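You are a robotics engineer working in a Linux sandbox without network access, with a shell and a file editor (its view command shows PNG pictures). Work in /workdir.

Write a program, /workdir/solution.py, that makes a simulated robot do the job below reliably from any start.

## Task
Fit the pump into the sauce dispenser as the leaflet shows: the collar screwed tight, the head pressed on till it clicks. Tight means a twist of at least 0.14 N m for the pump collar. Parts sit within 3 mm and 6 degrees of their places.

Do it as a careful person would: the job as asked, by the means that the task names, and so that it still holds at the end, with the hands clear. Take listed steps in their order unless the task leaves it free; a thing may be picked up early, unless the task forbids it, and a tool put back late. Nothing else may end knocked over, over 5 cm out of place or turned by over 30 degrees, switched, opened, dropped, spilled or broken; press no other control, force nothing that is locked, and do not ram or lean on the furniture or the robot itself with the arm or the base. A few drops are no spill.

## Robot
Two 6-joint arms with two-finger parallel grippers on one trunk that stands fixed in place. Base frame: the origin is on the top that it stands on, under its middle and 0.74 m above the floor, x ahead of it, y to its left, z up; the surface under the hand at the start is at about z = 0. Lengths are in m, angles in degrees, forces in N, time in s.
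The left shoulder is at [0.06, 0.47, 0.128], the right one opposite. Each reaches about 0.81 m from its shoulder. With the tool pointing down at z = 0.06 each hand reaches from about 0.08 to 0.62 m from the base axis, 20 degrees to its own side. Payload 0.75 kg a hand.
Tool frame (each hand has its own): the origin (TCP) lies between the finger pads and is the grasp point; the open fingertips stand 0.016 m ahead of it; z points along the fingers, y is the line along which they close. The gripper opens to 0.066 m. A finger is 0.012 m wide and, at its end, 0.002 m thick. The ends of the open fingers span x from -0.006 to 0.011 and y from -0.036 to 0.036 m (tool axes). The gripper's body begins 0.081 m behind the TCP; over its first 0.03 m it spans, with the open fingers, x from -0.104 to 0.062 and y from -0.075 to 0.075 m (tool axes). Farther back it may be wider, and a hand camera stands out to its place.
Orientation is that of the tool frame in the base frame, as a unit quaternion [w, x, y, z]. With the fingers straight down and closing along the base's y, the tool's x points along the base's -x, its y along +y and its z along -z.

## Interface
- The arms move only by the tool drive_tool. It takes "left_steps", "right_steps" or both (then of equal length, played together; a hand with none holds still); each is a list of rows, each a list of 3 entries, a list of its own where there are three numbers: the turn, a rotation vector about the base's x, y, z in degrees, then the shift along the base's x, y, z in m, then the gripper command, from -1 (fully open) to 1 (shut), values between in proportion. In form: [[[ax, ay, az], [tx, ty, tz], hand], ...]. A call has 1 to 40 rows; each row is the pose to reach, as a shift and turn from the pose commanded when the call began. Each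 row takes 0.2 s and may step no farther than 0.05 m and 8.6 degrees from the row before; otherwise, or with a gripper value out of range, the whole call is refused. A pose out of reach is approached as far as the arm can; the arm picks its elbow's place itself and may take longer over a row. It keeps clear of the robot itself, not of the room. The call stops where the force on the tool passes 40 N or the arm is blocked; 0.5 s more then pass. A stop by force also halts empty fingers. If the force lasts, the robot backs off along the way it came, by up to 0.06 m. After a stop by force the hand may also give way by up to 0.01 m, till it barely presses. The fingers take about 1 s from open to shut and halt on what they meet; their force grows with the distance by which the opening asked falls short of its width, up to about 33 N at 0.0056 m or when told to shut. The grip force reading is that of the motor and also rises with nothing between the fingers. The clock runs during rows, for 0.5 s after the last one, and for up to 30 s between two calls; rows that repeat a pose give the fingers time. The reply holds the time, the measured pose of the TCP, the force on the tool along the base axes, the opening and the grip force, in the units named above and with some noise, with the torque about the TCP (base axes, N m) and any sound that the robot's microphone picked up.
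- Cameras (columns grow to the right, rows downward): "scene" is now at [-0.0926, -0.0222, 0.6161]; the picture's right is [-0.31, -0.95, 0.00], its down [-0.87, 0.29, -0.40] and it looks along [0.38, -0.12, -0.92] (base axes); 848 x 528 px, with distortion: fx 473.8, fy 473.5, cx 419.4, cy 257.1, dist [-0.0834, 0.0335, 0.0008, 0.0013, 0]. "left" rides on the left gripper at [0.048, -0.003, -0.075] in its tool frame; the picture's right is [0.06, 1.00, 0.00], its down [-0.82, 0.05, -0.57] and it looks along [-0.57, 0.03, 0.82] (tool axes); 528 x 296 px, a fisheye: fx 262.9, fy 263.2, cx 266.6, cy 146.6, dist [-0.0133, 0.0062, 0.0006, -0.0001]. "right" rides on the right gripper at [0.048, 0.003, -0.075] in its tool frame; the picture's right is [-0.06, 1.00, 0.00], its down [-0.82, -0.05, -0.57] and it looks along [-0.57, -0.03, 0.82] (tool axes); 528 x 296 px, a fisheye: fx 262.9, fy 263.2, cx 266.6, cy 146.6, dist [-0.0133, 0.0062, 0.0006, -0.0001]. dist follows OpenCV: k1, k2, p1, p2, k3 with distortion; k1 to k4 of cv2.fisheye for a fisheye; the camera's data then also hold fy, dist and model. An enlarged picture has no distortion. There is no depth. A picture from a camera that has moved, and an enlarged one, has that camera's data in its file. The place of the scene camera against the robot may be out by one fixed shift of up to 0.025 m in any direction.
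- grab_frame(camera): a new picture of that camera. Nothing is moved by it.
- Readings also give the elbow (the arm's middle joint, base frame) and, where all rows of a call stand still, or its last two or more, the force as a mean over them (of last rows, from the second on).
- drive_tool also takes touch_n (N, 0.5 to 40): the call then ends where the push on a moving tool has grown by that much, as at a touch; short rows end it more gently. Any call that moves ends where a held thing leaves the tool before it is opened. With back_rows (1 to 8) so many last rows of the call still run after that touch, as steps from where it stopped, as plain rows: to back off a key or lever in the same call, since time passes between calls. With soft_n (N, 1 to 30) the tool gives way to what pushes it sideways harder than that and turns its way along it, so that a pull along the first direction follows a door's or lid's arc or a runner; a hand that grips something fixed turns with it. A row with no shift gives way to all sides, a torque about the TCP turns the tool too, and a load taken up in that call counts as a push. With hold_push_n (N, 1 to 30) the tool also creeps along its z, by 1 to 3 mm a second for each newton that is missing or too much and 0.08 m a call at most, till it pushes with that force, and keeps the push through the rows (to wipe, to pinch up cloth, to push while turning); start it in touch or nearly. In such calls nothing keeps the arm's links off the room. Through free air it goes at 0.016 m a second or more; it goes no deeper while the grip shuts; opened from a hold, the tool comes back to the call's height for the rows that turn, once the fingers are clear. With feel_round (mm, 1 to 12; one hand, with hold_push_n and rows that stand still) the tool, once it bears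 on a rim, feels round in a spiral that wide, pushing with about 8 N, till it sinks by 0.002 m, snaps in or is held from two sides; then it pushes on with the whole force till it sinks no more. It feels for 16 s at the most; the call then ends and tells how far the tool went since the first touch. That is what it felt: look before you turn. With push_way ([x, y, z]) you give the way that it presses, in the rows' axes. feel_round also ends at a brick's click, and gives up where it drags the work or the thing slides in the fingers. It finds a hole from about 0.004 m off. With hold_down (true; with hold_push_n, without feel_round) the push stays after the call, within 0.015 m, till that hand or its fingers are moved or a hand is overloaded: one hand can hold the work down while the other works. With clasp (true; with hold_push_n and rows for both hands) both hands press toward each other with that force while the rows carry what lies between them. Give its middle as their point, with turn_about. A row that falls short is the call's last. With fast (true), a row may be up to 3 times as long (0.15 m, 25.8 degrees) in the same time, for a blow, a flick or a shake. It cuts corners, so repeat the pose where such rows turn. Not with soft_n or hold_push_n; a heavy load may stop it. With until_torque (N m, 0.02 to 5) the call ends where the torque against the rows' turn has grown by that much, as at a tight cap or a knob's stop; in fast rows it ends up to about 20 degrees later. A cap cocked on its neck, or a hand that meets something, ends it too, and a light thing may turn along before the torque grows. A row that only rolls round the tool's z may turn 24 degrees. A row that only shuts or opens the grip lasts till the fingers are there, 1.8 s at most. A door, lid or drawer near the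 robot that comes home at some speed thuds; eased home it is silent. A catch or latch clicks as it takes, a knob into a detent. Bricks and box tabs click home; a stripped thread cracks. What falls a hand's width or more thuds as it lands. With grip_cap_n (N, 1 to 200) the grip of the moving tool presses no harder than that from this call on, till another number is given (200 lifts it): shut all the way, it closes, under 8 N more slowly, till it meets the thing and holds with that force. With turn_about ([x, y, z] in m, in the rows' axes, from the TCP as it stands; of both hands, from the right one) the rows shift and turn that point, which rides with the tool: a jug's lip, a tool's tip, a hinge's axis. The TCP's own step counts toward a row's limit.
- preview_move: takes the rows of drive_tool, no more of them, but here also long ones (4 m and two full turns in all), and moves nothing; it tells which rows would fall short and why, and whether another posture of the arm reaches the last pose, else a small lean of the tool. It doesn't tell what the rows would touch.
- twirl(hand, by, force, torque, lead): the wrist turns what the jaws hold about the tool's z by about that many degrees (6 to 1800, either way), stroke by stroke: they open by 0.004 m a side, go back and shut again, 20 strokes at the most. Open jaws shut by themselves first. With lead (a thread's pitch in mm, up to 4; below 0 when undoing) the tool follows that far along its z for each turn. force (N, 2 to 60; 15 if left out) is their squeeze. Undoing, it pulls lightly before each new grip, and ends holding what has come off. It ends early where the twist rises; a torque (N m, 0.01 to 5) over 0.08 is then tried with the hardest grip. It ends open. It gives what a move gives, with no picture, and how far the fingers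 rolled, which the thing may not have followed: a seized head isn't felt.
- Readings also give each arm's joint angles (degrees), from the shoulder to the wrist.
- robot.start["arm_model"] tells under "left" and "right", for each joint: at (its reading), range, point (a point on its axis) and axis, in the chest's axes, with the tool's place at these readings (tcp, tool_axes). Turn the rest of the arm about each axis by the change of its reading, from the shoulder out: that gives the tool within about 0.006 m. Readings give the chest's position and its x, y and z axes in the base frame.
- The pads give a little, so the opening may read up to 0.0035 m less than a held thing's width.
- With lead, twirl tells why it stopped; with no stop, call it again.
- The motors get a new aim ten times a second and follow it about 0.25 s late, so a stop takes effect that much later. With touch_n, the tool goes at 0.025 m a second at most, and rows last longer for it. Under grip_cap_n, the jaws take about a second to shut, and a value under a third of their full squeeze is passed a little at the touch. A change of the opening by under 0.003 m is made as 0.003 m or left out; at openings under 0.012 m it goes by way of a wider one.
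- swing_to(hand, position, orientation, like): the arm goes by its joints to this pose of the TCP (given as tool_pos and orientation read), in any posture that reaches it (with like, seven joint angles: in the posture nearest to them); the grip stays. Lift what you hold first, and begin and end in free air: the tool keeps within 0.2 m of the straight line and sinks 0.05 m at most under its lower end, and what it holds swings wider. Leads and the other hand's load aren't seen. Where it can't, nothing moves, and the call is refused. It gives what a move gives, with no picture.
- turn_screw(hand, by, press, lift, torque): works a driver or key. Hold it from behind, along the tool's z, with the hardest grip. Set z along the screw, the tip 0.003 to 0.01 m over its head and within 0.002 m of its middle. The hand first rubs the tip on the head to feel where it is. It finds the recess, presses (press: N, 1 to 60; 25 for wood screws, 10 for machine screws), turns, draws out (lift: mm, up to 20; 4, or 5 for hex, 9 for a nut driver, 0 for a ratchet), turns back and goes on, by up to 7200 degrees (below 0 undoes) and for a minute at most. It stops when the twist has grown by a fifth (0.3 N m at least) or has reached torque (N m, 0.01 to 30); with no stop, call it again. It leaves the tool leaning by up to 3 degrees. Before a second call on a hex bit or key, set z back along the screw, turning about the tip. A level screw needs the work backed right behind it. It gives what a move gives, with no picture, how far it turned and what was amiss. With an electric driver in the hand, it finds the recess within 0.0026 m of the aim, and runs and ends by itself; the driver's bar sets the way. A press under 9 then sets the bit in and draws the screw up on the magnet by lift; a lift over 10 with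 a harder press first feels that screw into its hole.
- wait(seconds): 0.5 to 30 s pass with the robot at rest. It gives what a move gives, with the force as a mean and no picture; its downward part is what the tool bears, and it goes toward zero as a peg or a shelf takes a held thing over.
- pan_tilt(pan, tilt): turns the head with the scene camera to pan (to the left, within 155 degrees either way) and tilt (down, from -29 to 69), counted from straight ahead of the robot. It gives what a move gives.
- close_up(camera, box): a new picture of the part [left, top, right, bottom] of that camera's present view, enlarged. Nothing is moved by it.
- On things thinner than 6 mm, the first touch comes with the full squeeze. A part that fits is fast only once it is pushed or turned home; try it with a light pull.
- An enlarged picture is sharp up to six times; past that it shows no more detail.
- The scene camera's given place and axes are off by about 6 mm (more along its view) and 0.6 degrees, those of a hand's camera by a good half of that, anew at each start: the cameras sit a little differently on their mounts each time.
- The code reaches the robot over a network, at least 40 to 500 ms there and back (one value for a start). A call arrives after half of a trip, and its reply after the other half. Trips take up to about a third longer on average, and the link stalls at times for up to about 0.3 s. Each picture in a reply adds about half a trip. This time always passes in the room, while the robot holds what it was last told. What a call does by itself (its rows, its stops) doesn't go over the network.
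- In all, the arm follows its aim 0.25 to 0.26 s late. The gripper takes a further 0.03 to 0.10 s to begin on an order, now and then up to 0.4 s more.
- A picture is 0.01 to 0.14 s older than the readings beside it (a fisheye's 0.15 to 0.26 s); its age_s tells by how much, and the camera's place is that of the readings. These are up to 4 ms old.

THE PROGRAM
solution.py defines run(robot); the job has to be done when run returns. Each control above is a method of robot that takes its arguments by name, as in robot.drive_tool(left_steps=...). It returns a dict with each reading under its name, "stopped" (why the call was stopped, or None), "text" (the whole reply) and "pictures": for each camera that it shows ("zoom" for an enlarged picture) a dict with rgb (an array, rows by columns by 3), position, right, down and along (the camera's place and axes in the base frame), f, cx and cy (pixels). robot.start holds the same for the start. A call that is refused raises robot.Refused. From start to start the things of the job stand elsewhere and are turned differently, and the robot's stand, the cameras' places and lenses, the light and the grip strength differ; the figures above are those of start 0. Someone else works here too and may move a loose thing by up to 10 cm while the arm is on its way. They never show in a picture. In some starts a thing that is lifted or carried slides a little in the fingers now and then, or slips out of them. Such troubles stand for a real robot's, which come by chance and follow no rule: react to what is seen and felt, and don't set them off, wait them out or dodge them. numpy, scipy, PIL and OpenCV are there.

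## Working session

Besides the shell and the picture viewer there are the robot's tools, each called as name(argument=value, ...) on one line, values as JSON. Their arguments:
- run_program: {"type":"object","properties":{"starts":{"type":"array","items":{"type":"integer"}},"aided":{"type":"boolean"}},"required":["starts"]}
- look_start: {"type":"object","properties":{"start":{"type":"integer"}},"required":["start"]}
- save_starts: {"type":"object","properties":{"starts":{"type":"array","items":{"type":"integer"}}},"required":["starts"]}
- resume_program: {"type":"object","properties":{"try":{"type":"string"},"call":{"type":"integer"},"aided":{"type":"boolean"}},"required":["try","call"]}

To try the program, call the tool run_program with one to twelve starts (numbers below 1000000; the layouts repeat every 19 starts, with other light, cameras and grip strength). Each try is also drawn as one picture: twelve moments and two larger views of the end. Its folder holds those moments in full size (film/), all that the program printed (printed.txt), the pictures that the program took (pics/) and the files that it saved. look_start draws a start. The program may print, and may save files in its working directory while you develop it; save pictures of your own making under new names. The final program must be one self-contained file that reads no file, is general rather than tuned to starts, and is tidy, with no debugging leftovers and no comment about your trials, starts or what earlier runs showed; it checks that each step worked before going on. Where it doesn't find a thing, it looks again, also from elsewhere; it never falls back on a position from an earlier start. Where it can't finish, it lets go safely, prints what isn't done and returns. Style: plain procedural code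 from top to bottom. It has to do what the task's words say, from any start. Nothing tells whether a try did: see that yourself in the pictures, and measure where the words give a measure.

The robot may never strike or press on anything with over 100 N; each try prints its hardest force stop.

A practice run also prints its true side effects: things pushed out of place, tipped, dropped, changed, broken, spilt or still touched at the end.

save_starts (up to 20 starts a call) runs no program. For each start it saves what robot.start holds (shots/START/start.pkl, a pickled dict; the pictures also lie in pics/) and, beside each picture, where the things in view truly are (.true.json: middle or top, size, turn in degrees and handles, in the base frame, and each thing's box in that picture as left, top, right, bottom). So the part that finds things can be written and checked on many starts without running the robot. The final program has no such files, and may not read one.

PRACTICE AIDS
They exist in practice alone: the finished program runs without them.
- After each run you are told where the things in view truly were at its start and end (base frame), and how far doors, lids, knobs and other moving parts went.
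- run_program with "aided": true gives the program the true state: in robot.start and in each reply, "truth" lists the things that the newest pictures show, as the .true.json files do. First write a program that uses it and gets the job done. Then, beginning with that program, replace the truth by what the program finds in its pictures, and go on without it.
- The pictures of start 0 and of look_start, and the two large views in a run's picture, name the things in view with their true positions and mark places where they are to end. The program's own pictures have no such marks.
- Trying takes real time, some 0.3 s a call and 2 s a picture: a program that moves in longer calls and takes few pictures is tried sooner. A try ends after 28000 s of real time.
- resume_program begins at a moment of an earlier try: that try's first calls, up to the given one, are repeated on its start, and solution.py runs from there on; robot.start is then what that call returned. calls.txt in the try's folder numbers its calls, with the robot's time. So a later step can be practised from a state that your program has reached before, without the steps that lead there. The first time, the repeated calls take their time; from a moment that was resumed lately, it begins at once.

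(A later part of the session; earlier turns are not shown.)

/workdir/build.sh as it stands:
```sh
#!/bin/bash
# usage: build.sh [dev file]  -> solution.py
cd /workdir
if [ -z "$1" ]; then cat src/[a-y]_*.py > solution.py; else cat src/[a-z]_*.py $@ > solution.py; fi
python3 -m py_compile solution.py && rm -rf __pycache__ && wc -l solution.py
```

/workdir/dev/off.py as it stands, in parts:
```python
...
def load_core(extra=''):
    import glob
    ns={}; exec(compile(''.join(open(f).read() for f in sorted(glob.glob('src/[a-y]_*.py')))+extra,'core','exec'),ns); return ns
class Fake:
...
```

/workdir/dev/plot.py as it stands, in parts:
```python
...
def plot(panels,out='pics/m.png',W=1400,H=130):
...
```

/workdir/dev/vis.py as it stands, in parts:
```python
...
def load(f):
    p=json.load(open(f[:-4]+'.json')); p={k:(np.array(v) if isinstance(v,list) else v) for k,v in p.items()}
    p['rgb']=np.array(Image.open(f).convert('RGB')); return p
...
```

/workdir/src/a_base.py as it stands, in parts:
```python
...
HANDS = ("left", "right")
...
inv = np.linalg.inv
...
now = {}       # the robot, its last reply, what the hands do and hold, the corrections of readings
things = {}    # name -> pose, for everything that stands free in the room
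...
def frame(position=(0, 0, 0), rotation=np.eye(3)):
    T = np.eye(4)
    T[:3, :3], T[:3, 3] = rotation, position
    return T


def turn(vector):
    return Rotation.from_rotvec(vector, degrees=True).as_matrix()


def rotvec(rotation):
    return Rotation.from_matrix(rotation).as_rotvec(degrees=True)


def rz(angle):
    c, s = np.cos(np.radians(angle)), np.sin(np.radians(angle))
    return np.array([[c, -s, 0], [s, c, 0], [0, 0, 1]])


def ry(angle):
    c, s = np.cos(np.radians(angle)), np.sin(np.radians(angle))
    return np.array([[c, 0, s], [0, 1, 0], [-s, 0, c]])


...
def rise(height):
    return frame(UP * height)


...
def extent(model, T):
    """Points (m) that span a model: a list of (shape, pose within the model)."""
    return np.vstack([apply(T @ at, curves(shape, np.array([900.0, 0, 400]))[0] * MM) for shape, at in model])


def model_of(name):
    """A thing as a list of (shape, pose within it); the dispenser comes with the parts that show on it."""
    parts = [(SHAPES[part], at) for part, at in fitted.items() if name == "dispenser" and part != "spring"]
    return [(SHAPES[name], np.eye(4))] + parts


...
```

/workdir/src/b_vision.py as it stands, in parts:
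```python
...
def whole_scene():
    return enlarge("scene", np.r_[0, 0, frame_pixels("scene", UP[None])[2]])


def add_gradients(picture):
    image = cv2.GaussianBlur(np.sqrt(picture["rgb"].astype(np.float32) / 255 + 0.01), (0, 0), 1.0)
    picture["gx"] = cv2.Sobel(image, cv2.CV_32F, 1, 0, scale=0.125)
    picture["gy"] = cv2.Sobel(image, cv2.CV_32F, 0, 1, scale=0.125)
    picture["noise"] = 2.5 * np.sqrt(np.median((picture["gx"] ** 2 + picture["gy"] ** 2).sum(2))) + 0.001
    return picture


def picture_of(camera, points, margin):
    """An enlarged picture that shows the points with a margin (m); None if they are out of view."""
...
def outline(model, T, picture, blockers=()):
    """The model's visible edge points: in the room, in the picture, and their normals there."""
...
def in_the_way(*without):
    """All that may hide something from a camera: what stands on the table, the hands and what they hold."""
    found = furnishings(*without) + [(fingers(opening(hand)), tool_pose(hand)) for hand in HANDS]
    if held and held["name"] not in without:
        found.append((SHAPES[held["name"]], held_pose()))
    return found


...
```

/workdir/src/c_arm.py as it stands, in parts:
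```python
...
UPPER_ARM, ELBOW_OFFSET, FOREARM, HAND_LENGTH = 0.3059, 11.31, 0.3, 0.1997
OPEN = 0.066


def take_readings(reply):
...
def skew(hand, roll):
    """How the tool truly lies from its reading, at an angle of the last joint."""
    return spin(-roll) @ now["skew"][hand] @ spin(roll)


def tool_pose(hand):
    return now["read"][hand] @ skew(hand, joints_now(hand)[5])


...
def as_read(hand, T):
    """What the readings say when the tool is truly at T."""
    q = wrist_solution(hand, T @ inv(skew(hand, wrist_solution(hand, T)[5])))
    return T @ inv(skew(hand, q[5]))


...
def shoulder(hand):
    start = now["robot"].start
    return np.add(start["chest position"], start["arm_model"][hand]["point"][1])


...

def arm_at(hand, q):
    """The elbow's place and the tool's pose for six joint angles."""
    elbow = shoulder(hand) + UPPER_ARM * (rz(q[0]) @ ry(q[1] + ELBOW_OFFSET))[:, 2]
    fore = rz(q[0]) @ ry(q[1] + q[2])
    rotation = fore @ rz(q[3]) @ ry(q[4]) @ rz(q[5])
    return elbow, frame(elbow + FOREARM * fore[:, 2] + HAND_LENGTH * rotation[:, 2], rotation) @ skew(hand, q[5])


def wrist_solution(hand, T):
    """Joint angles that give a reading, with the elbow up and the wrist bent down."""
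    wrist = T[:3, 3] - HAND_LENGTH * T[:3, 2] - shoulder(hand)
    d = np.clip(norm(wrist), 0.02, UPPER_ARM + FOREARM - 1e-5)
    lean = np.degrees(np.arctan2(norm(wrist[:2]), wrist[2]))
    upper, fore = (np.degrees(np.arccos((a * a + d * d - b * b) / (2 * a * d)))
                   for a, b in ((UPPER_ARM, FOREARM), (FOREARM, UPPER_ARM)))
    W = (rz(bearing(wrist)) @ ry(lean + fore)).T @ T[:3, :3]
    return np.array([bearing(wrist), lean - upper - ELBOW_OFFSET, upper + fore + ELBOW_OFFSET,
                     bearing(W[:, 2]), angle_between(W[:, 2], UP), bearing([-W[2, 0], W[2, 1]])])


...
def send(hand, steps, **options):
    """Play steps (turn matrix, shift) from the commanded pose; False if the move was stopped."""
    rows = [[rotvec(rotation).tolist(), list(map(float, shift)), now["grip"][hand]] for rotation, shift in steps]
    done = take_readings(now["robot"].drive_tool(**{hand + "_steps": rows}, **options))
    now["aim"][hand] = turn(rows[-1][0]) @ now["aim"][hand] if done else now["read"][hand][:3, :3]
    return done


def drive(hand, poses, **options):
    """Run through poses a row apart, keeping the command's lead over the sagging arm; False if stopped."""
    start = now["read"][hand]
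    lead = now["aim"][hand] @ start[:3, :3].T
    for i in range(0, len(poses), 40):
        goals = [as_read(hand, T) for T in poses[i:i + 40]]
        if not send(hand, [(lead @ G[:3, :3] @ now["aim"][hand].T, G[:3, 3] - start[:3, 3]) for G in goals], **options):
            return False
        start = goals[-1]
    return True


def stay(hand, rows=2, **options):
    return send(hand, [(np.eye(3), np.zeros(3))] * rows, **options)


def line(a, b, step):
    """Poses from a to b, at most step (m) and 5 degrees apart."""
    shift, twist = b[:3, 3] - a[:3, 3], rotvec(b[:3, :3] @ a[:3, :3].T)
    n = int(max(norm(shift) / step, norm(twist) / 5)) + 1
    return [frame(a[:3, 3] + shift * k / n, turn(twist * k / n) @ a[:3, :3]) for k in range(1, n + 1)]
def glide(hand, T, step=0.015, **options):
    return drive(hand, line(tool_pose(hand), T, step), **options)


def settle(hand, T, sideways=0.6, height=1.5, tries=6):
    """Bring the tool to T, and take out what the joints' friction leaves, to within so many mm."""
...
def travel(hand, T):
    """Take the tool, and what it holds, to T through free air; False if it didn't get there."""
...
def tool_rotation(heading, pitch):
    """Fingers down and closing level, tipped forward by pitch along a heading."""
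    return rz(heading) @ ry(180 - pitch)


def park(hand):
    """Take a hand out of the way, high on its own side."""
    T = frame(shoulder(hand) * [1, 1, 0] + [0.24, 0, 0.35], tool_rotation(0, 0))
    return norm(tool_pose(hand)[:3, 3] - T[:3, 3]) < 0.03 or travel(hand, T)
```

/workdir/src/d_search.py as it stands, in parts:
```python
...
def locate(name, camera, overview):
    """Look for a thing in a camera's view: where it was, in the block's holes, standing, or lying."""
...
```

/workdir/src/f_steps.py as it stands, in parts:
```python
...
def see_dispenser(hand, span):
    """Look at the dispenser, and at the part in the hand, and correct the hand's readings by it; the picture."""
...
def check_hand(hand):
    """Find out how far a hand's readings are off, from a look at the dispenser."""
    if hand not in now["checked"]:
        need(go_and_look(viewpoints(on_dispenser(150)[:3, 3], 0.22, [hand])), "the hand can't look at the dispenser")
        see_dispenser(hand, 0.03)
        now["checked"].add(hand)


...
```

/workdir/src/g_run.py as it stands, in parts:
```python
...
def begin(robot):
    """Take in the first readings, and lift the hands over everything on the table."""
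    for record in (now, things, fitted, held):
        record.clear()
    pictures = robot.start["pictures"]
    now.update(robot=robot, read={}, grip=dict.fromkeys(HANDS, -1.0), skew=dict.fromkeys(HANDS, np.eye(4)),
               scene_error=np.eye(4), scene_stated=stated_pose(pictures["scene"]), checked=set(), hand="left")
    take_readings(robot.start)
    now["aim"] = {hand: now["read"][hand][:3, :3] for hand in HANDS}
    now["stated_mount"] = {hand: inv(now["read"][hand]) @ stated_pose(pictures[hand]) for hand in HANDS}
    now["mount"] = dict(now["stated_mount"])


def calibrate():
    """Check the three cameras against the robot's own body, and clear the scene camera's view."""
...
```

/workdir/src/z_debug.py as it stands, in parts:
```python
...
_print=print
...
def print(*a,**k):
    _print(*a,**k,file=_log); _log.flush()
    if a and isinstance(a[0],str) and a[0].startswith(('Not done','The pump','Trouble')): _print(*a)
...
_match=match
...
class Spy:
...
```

View /workdir/pics/m.png

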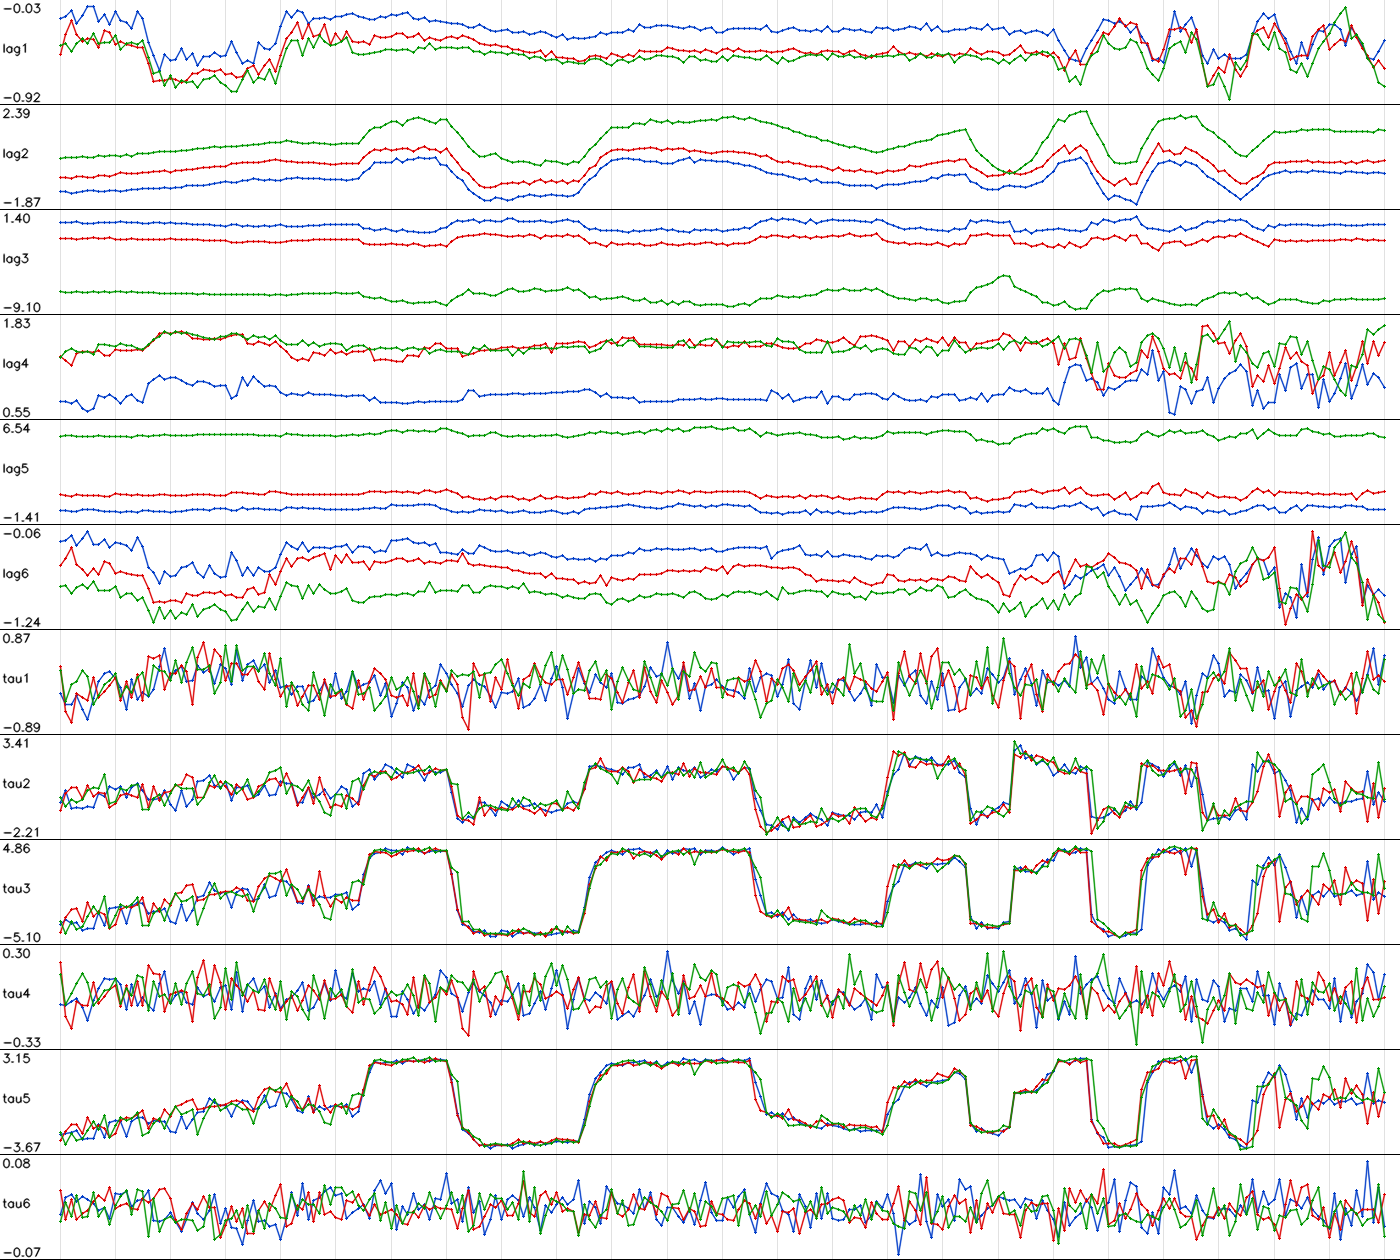

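```bash
cd /workdir; cat > dev/i4.py <<'E'

def run(robot):
    robot=Spy(robot); begin(robot); hand='left' if robot.start['left_tool_pos'][2]<0.26 else 'right'
    calibrate(); locate('dispenser','scene',whole_scene())
    check_hand(hand); see_dispenser(hand,0.005)
    model,T=model_of('dispenser'),things['dispenser']; points=extent(model,T); rec=[]
    q=wrist_solution(hand,now['read'][hand]); S=now['skew'][hand]; now['skew'][hand]=np.eye(4); F=lambda q:arm_at(hand,q)[1]; 
    for j,step,seq in ((0,0.2,(8,-10,8)),(3,0.25,(6,-8,7)),(5,0.25,(6,-8,7)),(4,0.3,(4,-6,6)),(1,0.5,(5,-6,6)),(2,0.4,(4,-6,6))):
        for n in seq:
            for i in range(abs(n)):
                now['skew'][hand]=np.eye(4); A=F(q); q=q+np.eye(6)[j]*step*np.sign(n); B=F(q); now['skew'][hand]=S
                send(hand,[(B[:3,:3]@A[:3,:3].T,B[:3,3]-A[:3,3])]*2)
                p=picture_of(hand,points[points[:,2]>0.08],0.012)
                seen,quality=_match(model,T,p,0.008,(8,8,2,2),in_the_way('dispenser'))
                rec.append((hand,j,q.copy(),now['read'][hand].copy(),T@inv(seen)@tool_pose(hand),quality,now['reply'][hand+'_joint angles']))
    pickle.dump(rec,open('rec.pkl','wb'))
E
./build.sh dev/i4.py; python3 - <<'E'
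import pickle
for s in range(19):
    d=pickle.load(open(f'/workdir/shots/{s}/start.pkl','rb')); print(s,d['left_tool_pos'][2],end='; ')
E
```

```text
1456 solution.py
0 0.2563; 1 0.2551; 2 0.2574; 3 0.2565; 4 0.2567; 5 0.2526; 6 0.2987; 7 0.2577; 8 0.2568; 9 0.2579; 10 0.2579; 11 0.2573; 12 0.2934; 13 0.2566; 14 0.2565; 15 0.2567; 16 0.2571; 17 0.257; 18 0.258; 
```

run_program(starts=[0,1,3,4], aided=true)

```text
start 0: the program ran to its end; ended at 170 s after 248 calls; force stops 0; side effects: none; picture: runs/025_start0/film.png
truly, at the start (base frame, m): sauce dispenser middle [0.205, -0.024, 0.06], turned -114.0 degrees; pump barrel middle [0.296, 0.135, 0.056], turned -8.0 degrees; pump spring middle [0.136, 0.194, 0.046], turned -64.0 degrees; pump plunger middle [0.162, 0.14, 0.055], turned -64.0 degrees; pump collar middle [0.17, -0.195, 0.019], turned 84.0 degrees; pump head middle [0.075, -0.256, 0.012], turned -94.0 degrees; pump leaflet middle [0.469, 0.251, 0.133], turned -80.0 degrees; pump parts block middle [0.136, 0.194, 0.018], turned -64.0 degrees
truly, at the end (base frame, m): sauce dispenser middle [0.205, -0.024, 0.06], turned -114.0 degrees; pump barrel middle [0.296, 0.135, 0.056], turned -8.0 degrees; pump spring middle [0.136, 0.194, 0.046], turned -64.0 degrees; pump plunger middle [0.162, 0.14, 0.055], turned -64.0 degrees; pump collar middle [0.17, -0.195, 0.019], turned 84.0 degrees; pump head middle [0.075, -0.256, 0.012], turned -94.0 degrees; pump parts block middle [0.136, 0.194, 0.018], turned -64.0 degrees; pump leaflet middle [0.469, 0.251, 0.133], turned -80.0 degrees

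start 1: the program ran to its end; ended at 276 s after 248 calls; force stops 0; side effects: none; picture: runs/025_start1/film.png
truly, at the start (base frame, m): sauce dispenser middle [0.321, 0.011, 0.06], turned -87.0 degrees; pump barrel middle [0.391, 0.254, 0.056], turned 174.0 degrees; pump spring middle [0.335, 0.194, 0.046], turned -105.0 degrees; pump plunger middle [0.32, 0.136, 0.055], turned -105.0 degrees; pump collar middle [0.197, -0.374, 0.019], turned 153.0 degrees; pump head middle [0.304, -0.121, 0.012], turned -43.0 degrees; pump parts block middle [0.335, 0.194, 0.018], turned -105.0 degrees; pump leaflet middle [0.601, 0.182, 0.133], turned -90.0 degrees
truly, at the end (base frame, m): sauce dispenser middle [0.321, 0.011, 0.06], turned -87.0 degrees; pump barrel middle [0.391, 0.254, 0.056], turned 174.0 degrees; pump spring middle [0.335, 0.194, 0.046], turned -105.0 degrees; pump plunger middle [0.32, 0.136, 0.055], turned -105.0 degrees; pump collar middle [0.197, -0.374, 0.019], turned 153.0 degrees; pump head middle [0.304, -0.121, 0.012], turned -43.0 degrees; pump parts block middle [0.335, 0.194, 0.018], turned -105.0 degrees; pump leaflet middle [0.601, 0.182, 0.133], turned -90.0 degrees

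start 3: the program ran to its end; ended at 180 s after 248 calls; force stops 0; side effects: none; picture: runs/025_start3/film.png
truly, at the start (base frame, m): sauce dispenser middle [0.2, -0.08, 0.06], turned 157.0 degrees; pump barrel middle [0.296, 0.26, 0.056], turned 175.0 degrees; pump spring middle [0.309, 0.144, 0.046], turned -66.0 degrees; pump plunger middle [0.333, 0.089, 0.055], turned -66.0 degrees; pump collar middle [0.345, -0.256, 0.019], turned 42.0 degrees; pump head middle [0.356, -0.386, 0.012], turned -18.0 degrees; pump parts block middle [0.309, 0.144, 0.018], turned -66.0 degrees; pump leaflet middle [0.529, 0.182, 0.133], turned -97.0 degrees
truly, at the end (base frame, m): sauce dispenser middle [0.2, -0.08, 0.06], turned 157.0 degrees; pump barrel middle [0.296, 0.26, 0.056], turned 175.0 degrees; pump spring middle [0.309, 0.144, 0.046], turned -66.0 degrees; pump plunger middle [0.333, 0.089, 0.055], turned -66.0 degrees; pump collar middle [0.345, -0.256, 0.019], turned 42.0 degrees; pump head middle [0.356, -0.386, 0.012], turned -18.0 degrees; pump parts block middle [0.309, 0.144, 0.018], turned -66.0 degrees; pump leaflet middle [0.529, 0.182, 0.133], turned -97.0 degrees

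start 4: the program ran to its end; ended at 215 s after 248 calls; force stops 0; side effects: none; picture: runs/025_start4/film.png
truly, at the start (base frame, m): sauce dispenser middle [0.322, -0.124, 0.06], turned -54.0 degrees; pump barrel middle [0.147, -0.048, 0.056], turned -130.0 degrees; pump spring middle [0.292, 0.213, 0.046], turned -84.0 degrees; pump plunger middle [0.299, 0.153, 0.055], turned -84.0 degrees; pump collar middle [0.163, -0.137, 0.019], turned 80.0 degrees; pump head middle [0.349, -0.313, 0.012], turned 90.0 degrees; pump parts block middle [0.292, 0.213, 0.018], turned -84.0 degrees; pump leaflet middle [0.517, 0.217, 0.133], turned -90.0 degrees
truly, at the end (base frame, m): sauce dispenser middle [0.322, -0.124, 0.06], turned -54.0 degrees; pump barrel middle [0.147, -0.048, 0.056], turned -130.0 degrees; pump spring middle [0.292, 0.213, 0.046], turned -84.0 degrees; pump plunger middle [0.299, 0.153, 0.055], turned -84.0 degrees; pump collar middle [0.163, -0.137, 0.019], turned 80.0 degrees; pump head middle [0.349, -0.313, 0.012], turned 90.0 degrees; pump parts block middle [0.292, 0.213, 0.018], turned -84.0 degrees; pump leaflet middle [0.517, 0.217, 0.133], turned -90.0 degrees
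```

```bash
cd /workdir; cat > dev/i5.py <<'E'
from dev.i3 import *
P=[[] for _ in range(6)]; M=[]; X=[[] for _ in range(3)]
for run in ('025_start0','025_start1','025_start3','025_start4'):
    rec=pickle.load(open(f'runs/{run}/rec.pkl','rb')); h=rec[0][0]
    now['robot']=Fake(pickle.load(open('shots/%s/start.pkl'%run.split('start')[1],'rb')))
    qm=np.array([wrist_solution(h,r[3]) for r in rec]); S=inv(rec[0][3])@rec[0][4]
    ql=np.array([wrist_solution(h,r[4]@inv(S)) for r in rec])
    print(run,qm[0],min(r[5] for r in rec))
    for j in range(6): P[j].append(ql[:,j]-qm[:,j])
    d=np.array([rz(-q[0])@(r[4]@inv(S)-r[3])[:3,3]*1e3 for r,q in zip(rec,qm)])
    for j in range(3): X[j].append(d[:,j])
    M=[qm[:,j]-qm[0,j] for j in (0,3,5,4,1)]
plot([('motor',M)]+[('d%d'%(j+1),P[j]) for j in range(6)]+[(n,X[j]) for j,n in enumerate(('rad','tan','z'))],H=125)
E
python3 -m dev.i5
```

```text
025_start0 [-73.51  12.71  66.07  -0.56  90.34   1.39] 0.8535316757285446
025_start1 [-60.59  15.68  61.93  -0.17  91.79  -0.22] 0.8165228087483105
025_start3 [-75.79   9.91  75.26  -0.43  72.24  -0.31] 0.8214105660068249
025_start4 [-68.04  28.67  47.11   2.88  81.16  -7.28] 0.8122450876165904
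```

View /workdir/pics/m.png

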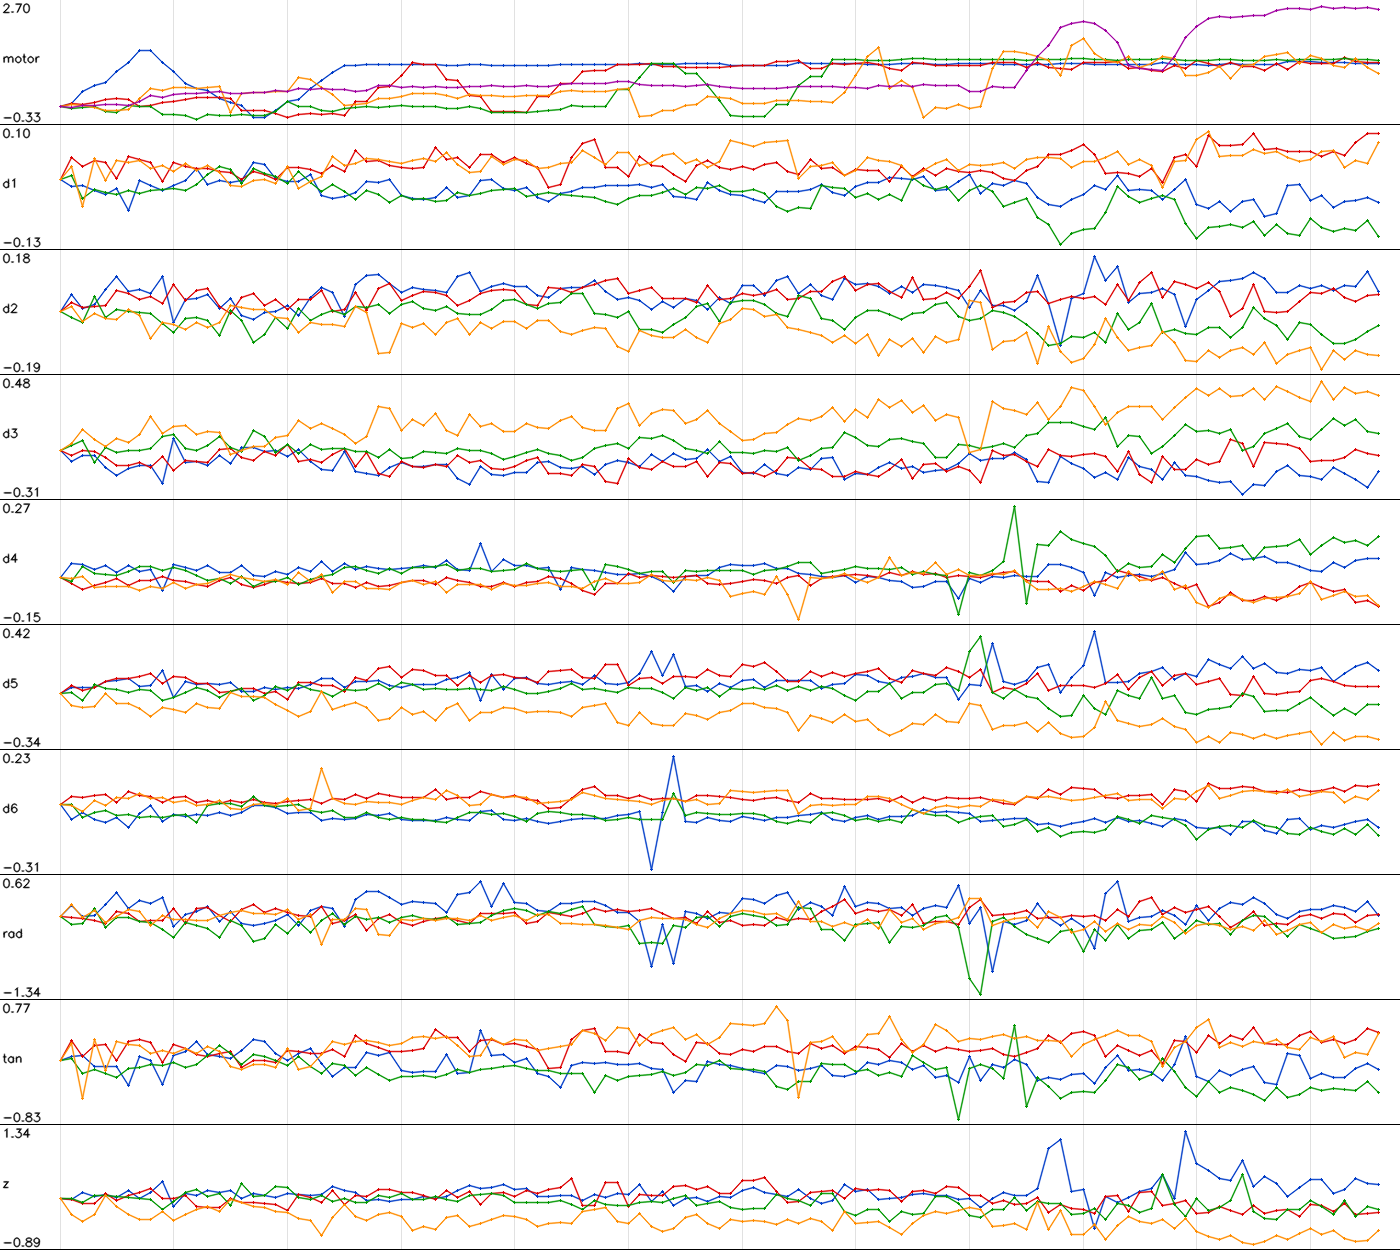

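```bash
cd /workdir; python3 - <<'E'
p='src/c_arm.py'; s=open(p).read()
old=s[s.index("def arm_at(hand, q):"):s.index("def wrist_solution")]
new='''def reading_at(hand, q):
    """The elbow's place and the tool's pose as they are read at six joint angles."""
    elbow = shoulder(hand) + UPPER_ARM * (rz(q[0]) @ ry(q[1] + ELBOW_OFFSET))[:, 2]
    fore = rz(q[0]) @ ry(q[1] + q[2])
    rotation = fore @ rz(q[3]) @ ry(q[4]) @ rz(q[5])
    return elbow, frame(elbow + FOREARM * fore[:, 2] + HAND_LENGTH * rotation[:, 2], rotation)


def arm_at(hand, q):
    elbow, T = reading_at(hand, q)
    return elbow, T @ skew(hand, q[5])


'''
s=s.replace(old,new)
old=s[s.index("def drive(hand, poses"):s.index("def stay(")]
new='''def drive(hand, poses, **options):
    """Run through poses a row apart and come to rest, leading each joint by its slack; False if stopped."""
    q = wrist_solution(hand, now["read"][hand])
    lead = np.clip(now["ordered"][hand] - q, -SLACK, SLACK)
    orders = [reading_at(hand, q + lead)[1]]
    for T in poses + poses[-1:]:
        last, q = q, wrist_solution(hand, as_read(hand, T))
        lead = np.clip(lead + SLACK * (q - last) / 0.025, -SLACK, SLACK)
        orders.append(reading_at(hand, q + lead)[1])
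    now["ordered"][hand] = q + lead
    sag = now["aim"][hand] @ orders[0][:3, :3].T
    for i in range(0, len(orders) - 1, 40):
        if not send(hand, [(sag @ T[:3, :3] @ now["aim"][hand].T, T[:3, 3] - orders[i][:3, 3])
                           for T in orders[i + 1:i + 41]], **options):
            now["ordered"][hand] = wrist_solution(hand, now["read"][hand])
            return False
    return True


'''
s=s.replace(old,new)
s=s.replace("OPEN = 0.066\n","OPEN = 0.066\nSLACK = np.array([0.19, 0.68, 0.47, 0.15, 0.25, 0.2])   # degrees by which friction holds each joint behind its command\n")
open(p,'w').write(s)
p='src/g_run.py'; s=open(p).read()
s=s.replace('''    now["stated_mount"] =''','''    now["ordered"] = {hand: wrist_solution(hand, now["read"][hand]) for hand in HANDS}
    now["stated_mount"] =''')
open(p,'w').write(s)
E
cat > dev/i6.py <<'E'

def run(robot):
    global SLACK
    robot=Spy(robot); begin(robot); S0=SLACK.copy(); rec=[]
    for h in HANDS: glide(h, rise(max(0, 0.31 - tool_pose(h)[2, 3])) @ tool_pose(h), 0.03)
    for hand,T in (('left',frame([0.22,0.0,0.26],tool_rotation(-70,25))),('right',frame([0.33,-0.1,0.26],tool_rotation(70,20)))):
        park(HANDS[hand=='left']); travel(hand,T)
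        for k in (0.01,0.8,1.0,1.2):
            SLACK=S0*k; rng=np.random.default_rng(1); settle(hand,T)
            E=[];D=[]
            for i in range(16):
                G=frame(T[:3,3]+rng.normal(size=3)*0.0015,turn(rng.normal(size=3)*0.4)@T[:3,:3]); drive(hand,[G]); U=tool_pose(hand)
                E.append(np.r_[(U[:3,3]-G[:3,3])*1e3,rotvec(U[:3,:3]@G[:3,:3].T)]); rec.append((hand,k,'s',wrist_solution(hand,U)-wrist_solution(hand,G)))
                if i%2:
                    G=rise(-0.02)@U; glide(hand,G,0.005); U=tool_pose(hand); D.append(np.r_[(U[:3,3]-G[:3,3])*1e3,rotvec(U[:3,:3]@G[:3,:3].T)]); glide(hand,T)
            _print(hand,k,'step rms',np.sqrt(np.mean(np.square(E),0)).round(2),'descent rms',np.sqrt(np.mean(np.square(D),0)).round(2),'mean',np.mean(D,0).round(2))
E
./build.sh dev/i6.py
```

```text
1470 solution.py
```

run_program(starts=[0,1,7], aided=true)

```text
start 0: the program ran to its end; ended at 339 s after 281 calls; force stops 0; side effects: none; picture: runs/026_start0/film.png
truly, at the start (base frame, m): sauce dispenser middle [0.205, -0.024, 0.06], turned -114.0 degrees; pump barrel middle [0.296, 0.135, 0.056], turned -8.0 degrees; pump spring middle [0.136, 0.194, 0.046], turned -64.0 degrees; pump plunger middle [0.162, 0.14, 0.055], turned -64.0 degrees; pump collar middle [0.17, -0.195, 0.019], turned 84.0 degrees; pump head middle [0.075, -0.256, 0.012], turned -94.0 degrees; pump leaflet middle [0.469, 0.251, 0.133], turned -80.0 degrees; pump parts block middle [0.136, 0.194, 0.018], turned -64.0 degrees
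truly, at the end (base frame, m): sauce dispenser middle [0.205, -0.024, 0.06], turned -114.0 degrees; pump barrel middle [0.296, 0.135, 0.056], turned -8.0 degrees; pump spring middle [0.136, 0.194, 0.046], turned -64.0 degrees; pump plunger middle [0.162, 0.14, 0.055], turned -64.0 degrees; pump collar middle [0.17, -0.195, 0.019], turned 84.0 degrees; pump head middle [0.075, -0.256, 0.012], turned -94.0 degrees; pump leaflet middle [0.469, 0.251, 0.133], turned -80.0 degrees; pump parts block middle [0.136, 0.194, 0.018], turned -64.0 degrees
left 0.01 step rms [1.57 1.02 2.33 0.38 0.17 0.22] descent rms [0.73 1.64 1.7  0.19 0.1  0.09] mean [ 0.45 -1.24  0.79 -0.04 -0.04 -0.01]
left 0.8 step rms [0.46 0.82 1.64 0.3  0.21 0.23] descent rms [0.3  0.59 1.47 0.28 0.16 0.22] mean [ 0.1  -0.3  -0.41  0.13 -0.05 -0.03]
left 1.0 step rms [0.9  0.68 0.87 0.2  0.16 0.22] descent rms [0.62 0.53 0.82 0.17 0.22 0.12] mean [ 0.3  -0.32 -0.59  0.1  -0.02  0.08]
left 1.2 step rms [0.64 0.89 0.9  0.22 0.18 0.17] descent rms [0.58 0.43 0.96 0.18 0.12 0.26] mean [ 0.08  0.19  0.76 -0.01  0.01  0.11]
right 0.01 step rms [1.45 1.26 3.21 0.36 0.26 0.24] descent rms [1.06 1.24 2.49 0.26 0.19 0.2 ] mean [ 0.79  0.9   0.52  0.06 -0.05 -0.01]
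right 0.8 step rms [0.93 0.76 1.56 0.21 0.22 0.17] descent rms [0.72 0.58 1.11 0.16 0.1  0.06] mean [ 0.52 -0.   -0.14 -0.07  0.02 -0.02]
right 1.0 step rms [0.62 0.61 0.71 0.17 0.18 0.18] descent rms [0.52 0.55 0.43 0.12 0.11 0.2 ] mean [-0.48 -0.35 -0.13 -0.01  0.04  0.05]
right 1.2 step rms [0.56 0.79 1.34 0.26 0.19 0.16] descent rms [0.4  0.45 0.62 0.17 0.1  0.17] mean [-0.18 -0.34  0.51  0.14 -0.06  0.09]

start 1: the program ran to its end; ended at 444 s after 285 calls; force stops 0; side effects: none; picture: runs/026_start1/film.png
truly, at the start (base frame, m): sauce dispenser middle [0.321, 0.011, 0.06], turned -87.0 degrees; pump barrel middle [0.391, 0.254, 0.056], turned 174.0 degrees; pump spring middle [0.335, 0.194, 0.046], turned -105.0 degrees; pump plunger middle [0.32, 0.136, 0.055], turned -105.0 degrees; pump collar middle [0.197, -0.374, 0.019], turned 153.0 degrees; pump head middle [0.304, -0.121, 0.012], turned -43.0 degrees; pump parts block middle [0.335, 0.194, 0.018], turned -105.0 degrees; pump leaflet middle [0.601, 0.182, 0.133], turned -90.0 degrees
truly, at the end (base frame, m): sauce dispenser middle [0.321, 0.011, 0.06], turned -87.0 degrees; pump barrel middle [0.391, 0.254, 0.056], turned 174.0 degrees; pump spring middle [0.335, 0.194, 0.046], turned -105.0 degrees; pump plunger middle [0.32, 0.136, 0.055], turned -105.0 degrees; pump collar middle [0.197, -0.374, 0.019], turned 153.0 degrees; pump head middle [0.304, -0.121, 0.012], turned -43.0 degrees; pump parts block middle [0.335, 0.194, 0.018], turned -105.0 degrees; pump leaflet middle [0.601, 0.182, 0.133], turned -90.0 degrees
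left 0.01 step rms [1.27 0.81 2.86 0.39 0.19 0.2 ] descent rms [0.65 1.06 1.19 0.18 0.08 0.16] mean [ 0.15 -0.59  0.59  0.12  0.05  0.02]
left 0.8 step rms [0.63 0.86 1.37 0.21 0.23 0.22] descent rms [0.4  0.94 1.02 0.16 0.14 0.2 ] mean [-0.14 -0.11 -0.58  0.05  0.04 -0.03]
left 1.0 step rms [0.63 0.7  1.09 0.21 0.18 0.19] descent rms [0.26 0.48 0.73 0.12 0.11 0.1 ] mean [-0.01  0.32 -0.47  0.06  0.04 -0.  ]
left 1.2 step rms [0.99 0.91 0.54 0.18 0.18 0.18] descent rms [0.33 0.93 0.9  0.27 0.14 0.12] mean [-0.19  0.87  0.79  0.01  0.03  0.04]
right 0.01 step rms [1.51 1.09 2.53 0.27 0.28 0.25] descent rms [1.02 0.81 2.12 0.23 0.12 0.19] mean [ 0.84  0.65  0.99  0.08 -0.05 -0.13]
right 0.8 step rms [0.76 0.73 1.13 0.19 0.22 0.16] descent rms [0.5  0.54 1.01 0.14 0.15 0.17] mean [ 0.05 -0.04 -0.14 -0.09  0.08 -0.02]
right 1.0 step rms [0.63 0.45 0.87 0.19 0.17 0.13] descent rms [0.46 0.54 0.52 0.23 0.11 0.08] mean [-0.12 -0.35  0.1  -0.07  0.06  0.01]
right 1.2 step rms [0.83 0.7  0.72 0.18 0.24 0.17] descent rms [0.66 0.93 1.49 0.23 0.15 0.17] mean [-0.44 -0.51  1.2   0.12  0.01  0.03]

start 7: the program ran to its end; ended at 449 s after 297 calls; force stops 0; side effects: none; picture: runs/026_start7/film.png
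truly, at the start (base frame, m): sauce dispenser middle [0.367, 0.036, 0.06], turned -7.0 degrees; pump barrel middle [0.187, 0.454, 0.056], turned -32.0 degrees; pump spring middle [0.298, 0.238, 0.046], turned -93.0 degrees; pump plunger middle [0.295, 0.178, 0.055], turned -93.0 degrees; pump collar middle [0.536, -0.205, 0.019], turned -54.0 degrees; pump head middle [0.273, -0.135, 0.012], turned -119.0 degrees; pump parts block middle [0.298, 0.238, 0.018], turned -93.0 degrees; pump leaflet middle [0.58, 0.299, 0.133], turned -84.0 degrees
truly, at the end (base frame, m): sauce dispenser middle [0.367, 0.036, 0.06], turned -7.0 degrees; pump barrel middle [0.187, 0.454, 0.056], turned -32.0 degrees; pump spring middle [0.298, 0.238, 0.046], turned -93.0 degrees; pump plunger middle [0.295, 0.178, 0.055], turned -93.0 degrees; pump collar middle [0.536, -0.205, 0.019], turned -54.0 degrees; pump head middle [0.273, -0.135, 0.012], turned -119.0 degrees; pump parts block middle [0.298, 0.238, 0.018], turned -93.0 degrees; pump leaflet middle [0.58, 0.299, 0.133], turned -84.0 degrees
left 0.01 step rms [1.23 1.18 2.69 0.39 0.25 0.21] descent rms [0.47 1.69 2.17 0.26 0.06 0.08] mean [ 0.04 -1.2   0.74 -0.    0.01 -0.06]
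left 0.8 step rms [0.58 0.65 1.41 0.21 0.18 0.22] descent rms [0.93 0.59 1.49 0.16 0.22 0.19] mean [-0.08 -0.24 -0.66  0.02 -0.06  0.05]
left 1.0 step rms [1.   0.9  1.41 0.21 0.21 0.22] descent rms [0.29 0.76 1.03 0.1  0.09 0.22] mean [ 0.09 -0.59 -0.8   0.03  0.01  0.07]
left 1.2 step rms [0.93 0.7  1.18 0.17 0.16 0.17] descent rms [0.5  0.58 0.87 0.19 0.17 0.19] mean [-0.16  0.31  0.49 -0.12  0.05 -0.02]
right 0.01 step rms [1.11 1.25 3.11 0.38 0.36 0.25] descent rms [0.93 0.84 2.76 0.24 0.19 0.22] mean [ 0.89  0.57  1.7   0.12 -0.06 -0.13]
right 0.8 step rms [0.92 0.91 1.85 0.22 0.14 0.21] descent rms [0.46 1.09 0.83 0.19 0.22 0.22] mean [-0.04 -0.27  0.07 -0.13  0.1   0.13]
right 1.0 step rms [0.63 0.66 0.76 0.16 0.18 0.21] descent rms [0.87 1.01 1.17 0.13 0.14 0.17] mean [-0.18 -0.34  0.79 -0.02  0.03 -0.  ]
right 1.2 step rms [1.13 0.88 0.66 0.16 0.22 0.28] descent rms [0.66 0.76 1.92 0.27 0.1  0.24] mean [-0.36 -0.31  1.26  0.05  0.03  0.02]
```

```bash
cd /workdir; cat > dev/ov.py <<'E'
from dev.off import *
import cv2,glob
from PIL import Image,ImageDraw
ns=load_core(); globals().update(ns); np.set_printoptions(precision=2,suppress=True,linewidth=200)
def rec(run,n):
    d=pickle.load(open(f'runs/{run}/ov_{n:03d}.pkl','rb'))
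    return d,add_gradients(dict(d['cam'],rgb=cv2.imdecode(d['jpg'],1)))
def draw(p,model,T,blockers=(),k=2,colour=(0,255,0),im=None,gamma=0.8):
    if im is None: im=cv2.resize((255*(p['rgb']/255.)**gamma).astype(np.uint8),None,fx=k,fy=k,interpolation=cv2.INTER_CUBIC)
    if model:
        for u in outline(model,T,p,blockers)[1]: cv2.circle(im,tuple(((u+.5)*k-.5).round().astype(int).tolist()),1,colour,-1)
    return im
def sheet(items,cols=3,size=520,out='pics/m.png'):
    ims=[(t,Image.fromarray(i)) for t,i in items]; rows=(len(ims)+cols-1)//cols
    h=min(size,max(int(size*i.height/i.width) for _,i in ims)); M=Image.new('RGB',(cols*size,rows*h))
    for k,(t,i) in enumerate(ims):
        s=min(size/i.width,h/i.height); i=i.resize((int(s*i.width),int(s*i.height)),Image.LANCZOS); ImageDraw.Draw(i).text((3,3),t,fill=(255,255,0)); M.paste(i,(k%cols*size,k//cols*h))
    M.save(out)
if __name__=='__main__':
    cols,size=int(sys.argv[1]),int(sys.argv[2]); items=[]
    for a in sys.argv[3:]:
        if 'start' in a: run=a; continue
        if a[0]=='p':
            for f in sorted(glob.glob(f'runs/{run}/pics/{int(a[1:]):03d}_*.png')): items.append((f[5:],np.array(Image.open(f).convert('RGB'))))
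            continue
        if a[0]=='f':
            f=sorted(glob.glob(f'runs/{run}/film/*'))[int(a[1:])]; items.append((f[5:],np.array(Image.open(f).convert('RGB')))); continue
        raw=a[0]=='r'; a=a.lstrip('r')
        for n in range(int(a.split('-')[0]),int(a.split('-')[-1])+1):
            d,p=rec(run,n); items.append(('%s #%d %s q=%.2f'%(run,n,d['name'],d['q']),draw(p,None if raw else d['model'],d['U'],d['blockers'])))
    sheet(items,cols,size)
E
grep -n -B3 "see_part \['left', 'spring" runs/023_start[13]/log.txt | cut -c1-170;  grep -A14 "not to be seen" runs/023_start1/log.txt | cut -c1-400; grep -A22 "not to be seen" runs/023_start3/log.txt | cut -c1-500
```

```text
runs/023_start1/log.txt-156-    m#96 left disp+barr q 0.68 d [1.1, 1.2, 0.2] rot [0.2, -0.1, 0.6] t=264 (0.5s)
runs/023_start1/log.txt-157-  < see_dispenser ['left', 0.015]  skew [-0.6, -3.7, -1.9] [ 0.7 -1.1 -2.9] p [307.2, 32.0, 230.6] F [-8.0, 12.0, -5.6] tw 0.018 w 66.0/0 q6 -
runs/023_start1/log.txt-158-    m#97 left spri q 0.00 d [0.0, 0.0, 0.0] rot [0.0, 0.0, 0.0] t=264 (0.0s)
runs/023_start1/log.txt:159:  < see_part ['left', 'spring', 76] (None, {'centre': [0.32, 0.011, 0.096], 'yaw': -98.0, 'tilt': 0, 'foot_top_z': [0.076, 0.116]})
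--
runs/023_start3/log.txt-141-    m#87 left disp+barr q 0.66 d [-2.1, 0.1, 0.0] rot [0.2, -0.2, -0.6] t=202 (0.6s)
runs/023_start3/log.txt-142-  < see_dispenser ['left', 0.015]  skew [1.2, 7.0, -1.1] [-0.5  0.5 -2.8] p [195.3, -56.3, 237.0] F [-4.3, 17.9, -8.4] tw 0.055 w 65.6/0 q6 -1
runs/023_start3/log.txt-143-    m#88 left spri q 0.00 d [0.0, 0.0, 0.0] rot [0.0, 0.0, 0.0] t=202 (0.0s)
runs/023_start3/log.txt:144:  < see_part ['left', 'spring', 76] (None, {'centre': [0.199, -0.08, 0.096], 'yaw': -105.0, 'tilt': 0, 'foot_top_z': [0.076, 0.116]})
Trouble: the spring is not to be seen in its place.
> back_off [] call 187 t=264 real=747
> fit_part ['spring'] call 189 t=269 real=753
    m#98 scene leaf q 0.75 d [2.8, 0.8, -2.5] rot [0.8, 0.1, -0.0] t=273 (0.2s)
    m#99 scene disp+barr q 0.72 d [2.7, -0.1, -3.4] rot [-0.5, -0.4, -0.1] t=273 (0.6s)
    m#100 scene bloc q 0.98 d [1.7, 0.8, -2.4] rot [-0.2, -0.0, -0.0] t=273 (0.4s)
    m#101 scene coll q 0.59 d [-1.2, 1.5, 2.6] rot [-1.2, -0.7, -0.0] t=273 (0.4s)
    m#102 scene head q 0.79 d [1.2, -0.3, -1.9] rot [-0.2, -0.4, -0.0] t=273 (0.4s)
    m#103 scene plun q 0.75 d [1.5, 0.6, -2.1] rot [-0.2, 0.2, 0.0] t=273 (0.4s)
    m#104 scene spri q 0.17 d [-1.4, 0.6, -0.0] rot [-0.0, -0.0, 0.0] t=273 (0.1s)
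    m#105 scene spri q 0.00 d [-0.2, -0.4, -0.4] rot [0.1, -0.0, -0.0] t=273 (0.1s)
    m#106 scene spri q 0.11 d [0.4, -6.5, -0.1] rot [0.0, -0.0, -0.0] t=273 (0.3s)
    m#107 scene spri q 0.18 d [-0.7, 2.5, 0.0] rot [-0.0, 0.0, 6.6] t=273 (0.1s)
    m#108 scene spri q 0.11 d [-5.1, 1.1, -0.1] rot [0.0, 0.0, -4.5] t=273 (0.1s)
    m#109 scene spri q 0.00 d [0.0, 0.0, 0.0] rot [0.0, 0.0, 0.0] t=273 (0.0s)
Trouble: the spring is not to be seen in its place.
> back_off [] call 196 t=202 real=578
> fit_part ['spring'] call 198 t=206 real=582
    m#89 scene leaf q 0.72 d [0.3, 0.0, -0.2] rot [0.7, -0.1, -0.0] t=210 (0.2s)
    m#90 scene disp+barr q 0.75 d [0.9, 0.2, -1.1] rot [-0.1, -0.7, 0.1] t=210 (0.7s)
    m#91 scene bloc q 0.98 d [-0.5, 0.7, 0.1] rot [-0.1, -0.5, 0.0] t=210 (0.4s)
    m#92 scene coll q 0.65 d [-2.5, 1.4, 3.3] rot [-0.7, -1.3, 0.0] t=210 (0.3s)
    m#93 scene head q 0.80 d [-0.9, 0.7, 1.2] rot [-0.5, -0.5, -0.0] t=210 (0.3s)
    m#94 scene plun q 0.71 d [-0.2, 0.8, -0.3] rot [-0.3, 0.0, 0.0] t=210 (0.4s)
    m#95 scene spri q 0.00 d [-0.1, 0.2, -0.4] rot [-0.0, -0.0, 0.0] t=210 (0.1s)
    m#96 scene spri q 0.21 d [-0.2, -1.3, -0.0] rot [0.0, -0.0, -0.0] t=210 (0.1s)
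    m#97 scene spri q 0.15 d [2.6, -1.1, 0.1] rot [0.0, 0.0, 0.0] t=210 (0.1s)
    m#98 scene spri q 0.24 d [0.2, -1.5, -0.1] rot [0.0, 0.0, -2.2] t=210 (0.1s)
    m#99 scene spri q 0.15 d [-2.9, -2.5, -0.1] rot [-0.0, -0.0, 4.6] t=210 (0.1s)
    m#100 scene spri q 0.23 d [1.8, -2.1, 0.0] rot [-0.0, 0.0, 2.1] t=210 (0.1s)
  < survey [] {'leaflet': [529.5, 184.3, 0.0, -97], 'dispenser': [201.3, -79.9, 0.0, -23], 'block': [309.0, 145.4, 0.0, -66], 'collar': [348.2, -256.8, 0.0, 0], 'head': [368.5, -361.8, 0.0, -16], 'plunger': [333.6, 90.6, 26.0, -66]}
> take ['spring'] call 212 t=210 real=616
    m#101 right spri q 0.00 d [0.0, 0.0, 0.0] rot [0.0, 0.0, 0.0] t=220 (0.0s)
    m#102 right spri q 0.24 d [3.8, -1.3, -0.1] rot [-0.0, -0.1, -0.0] t=220 (0.3s)
    m#103 right spri q 0.04 d [2.6, -0.2, 0.3] rot [-0.0, 0.0, 0.0] t=220 (0.2s)
    m#104 right spri q 0.00 d [0.0, 0.0, 0.0] rot [0.0, 0.0, 0.0] t=220 (0.0s)
    m#105 right spri q 0.66 d [0.3, -7.6, -1.1] rot [-0.0, 0.0, -0.3] t=220 (0.2s)
  < plans ['spring'] []
```

```bash
cd /workdir; python3 -m dev.ov 3 500 023_start1 96 r97 023_start3 87 r88 105 023_start2 3
```

```text
(no output)
```

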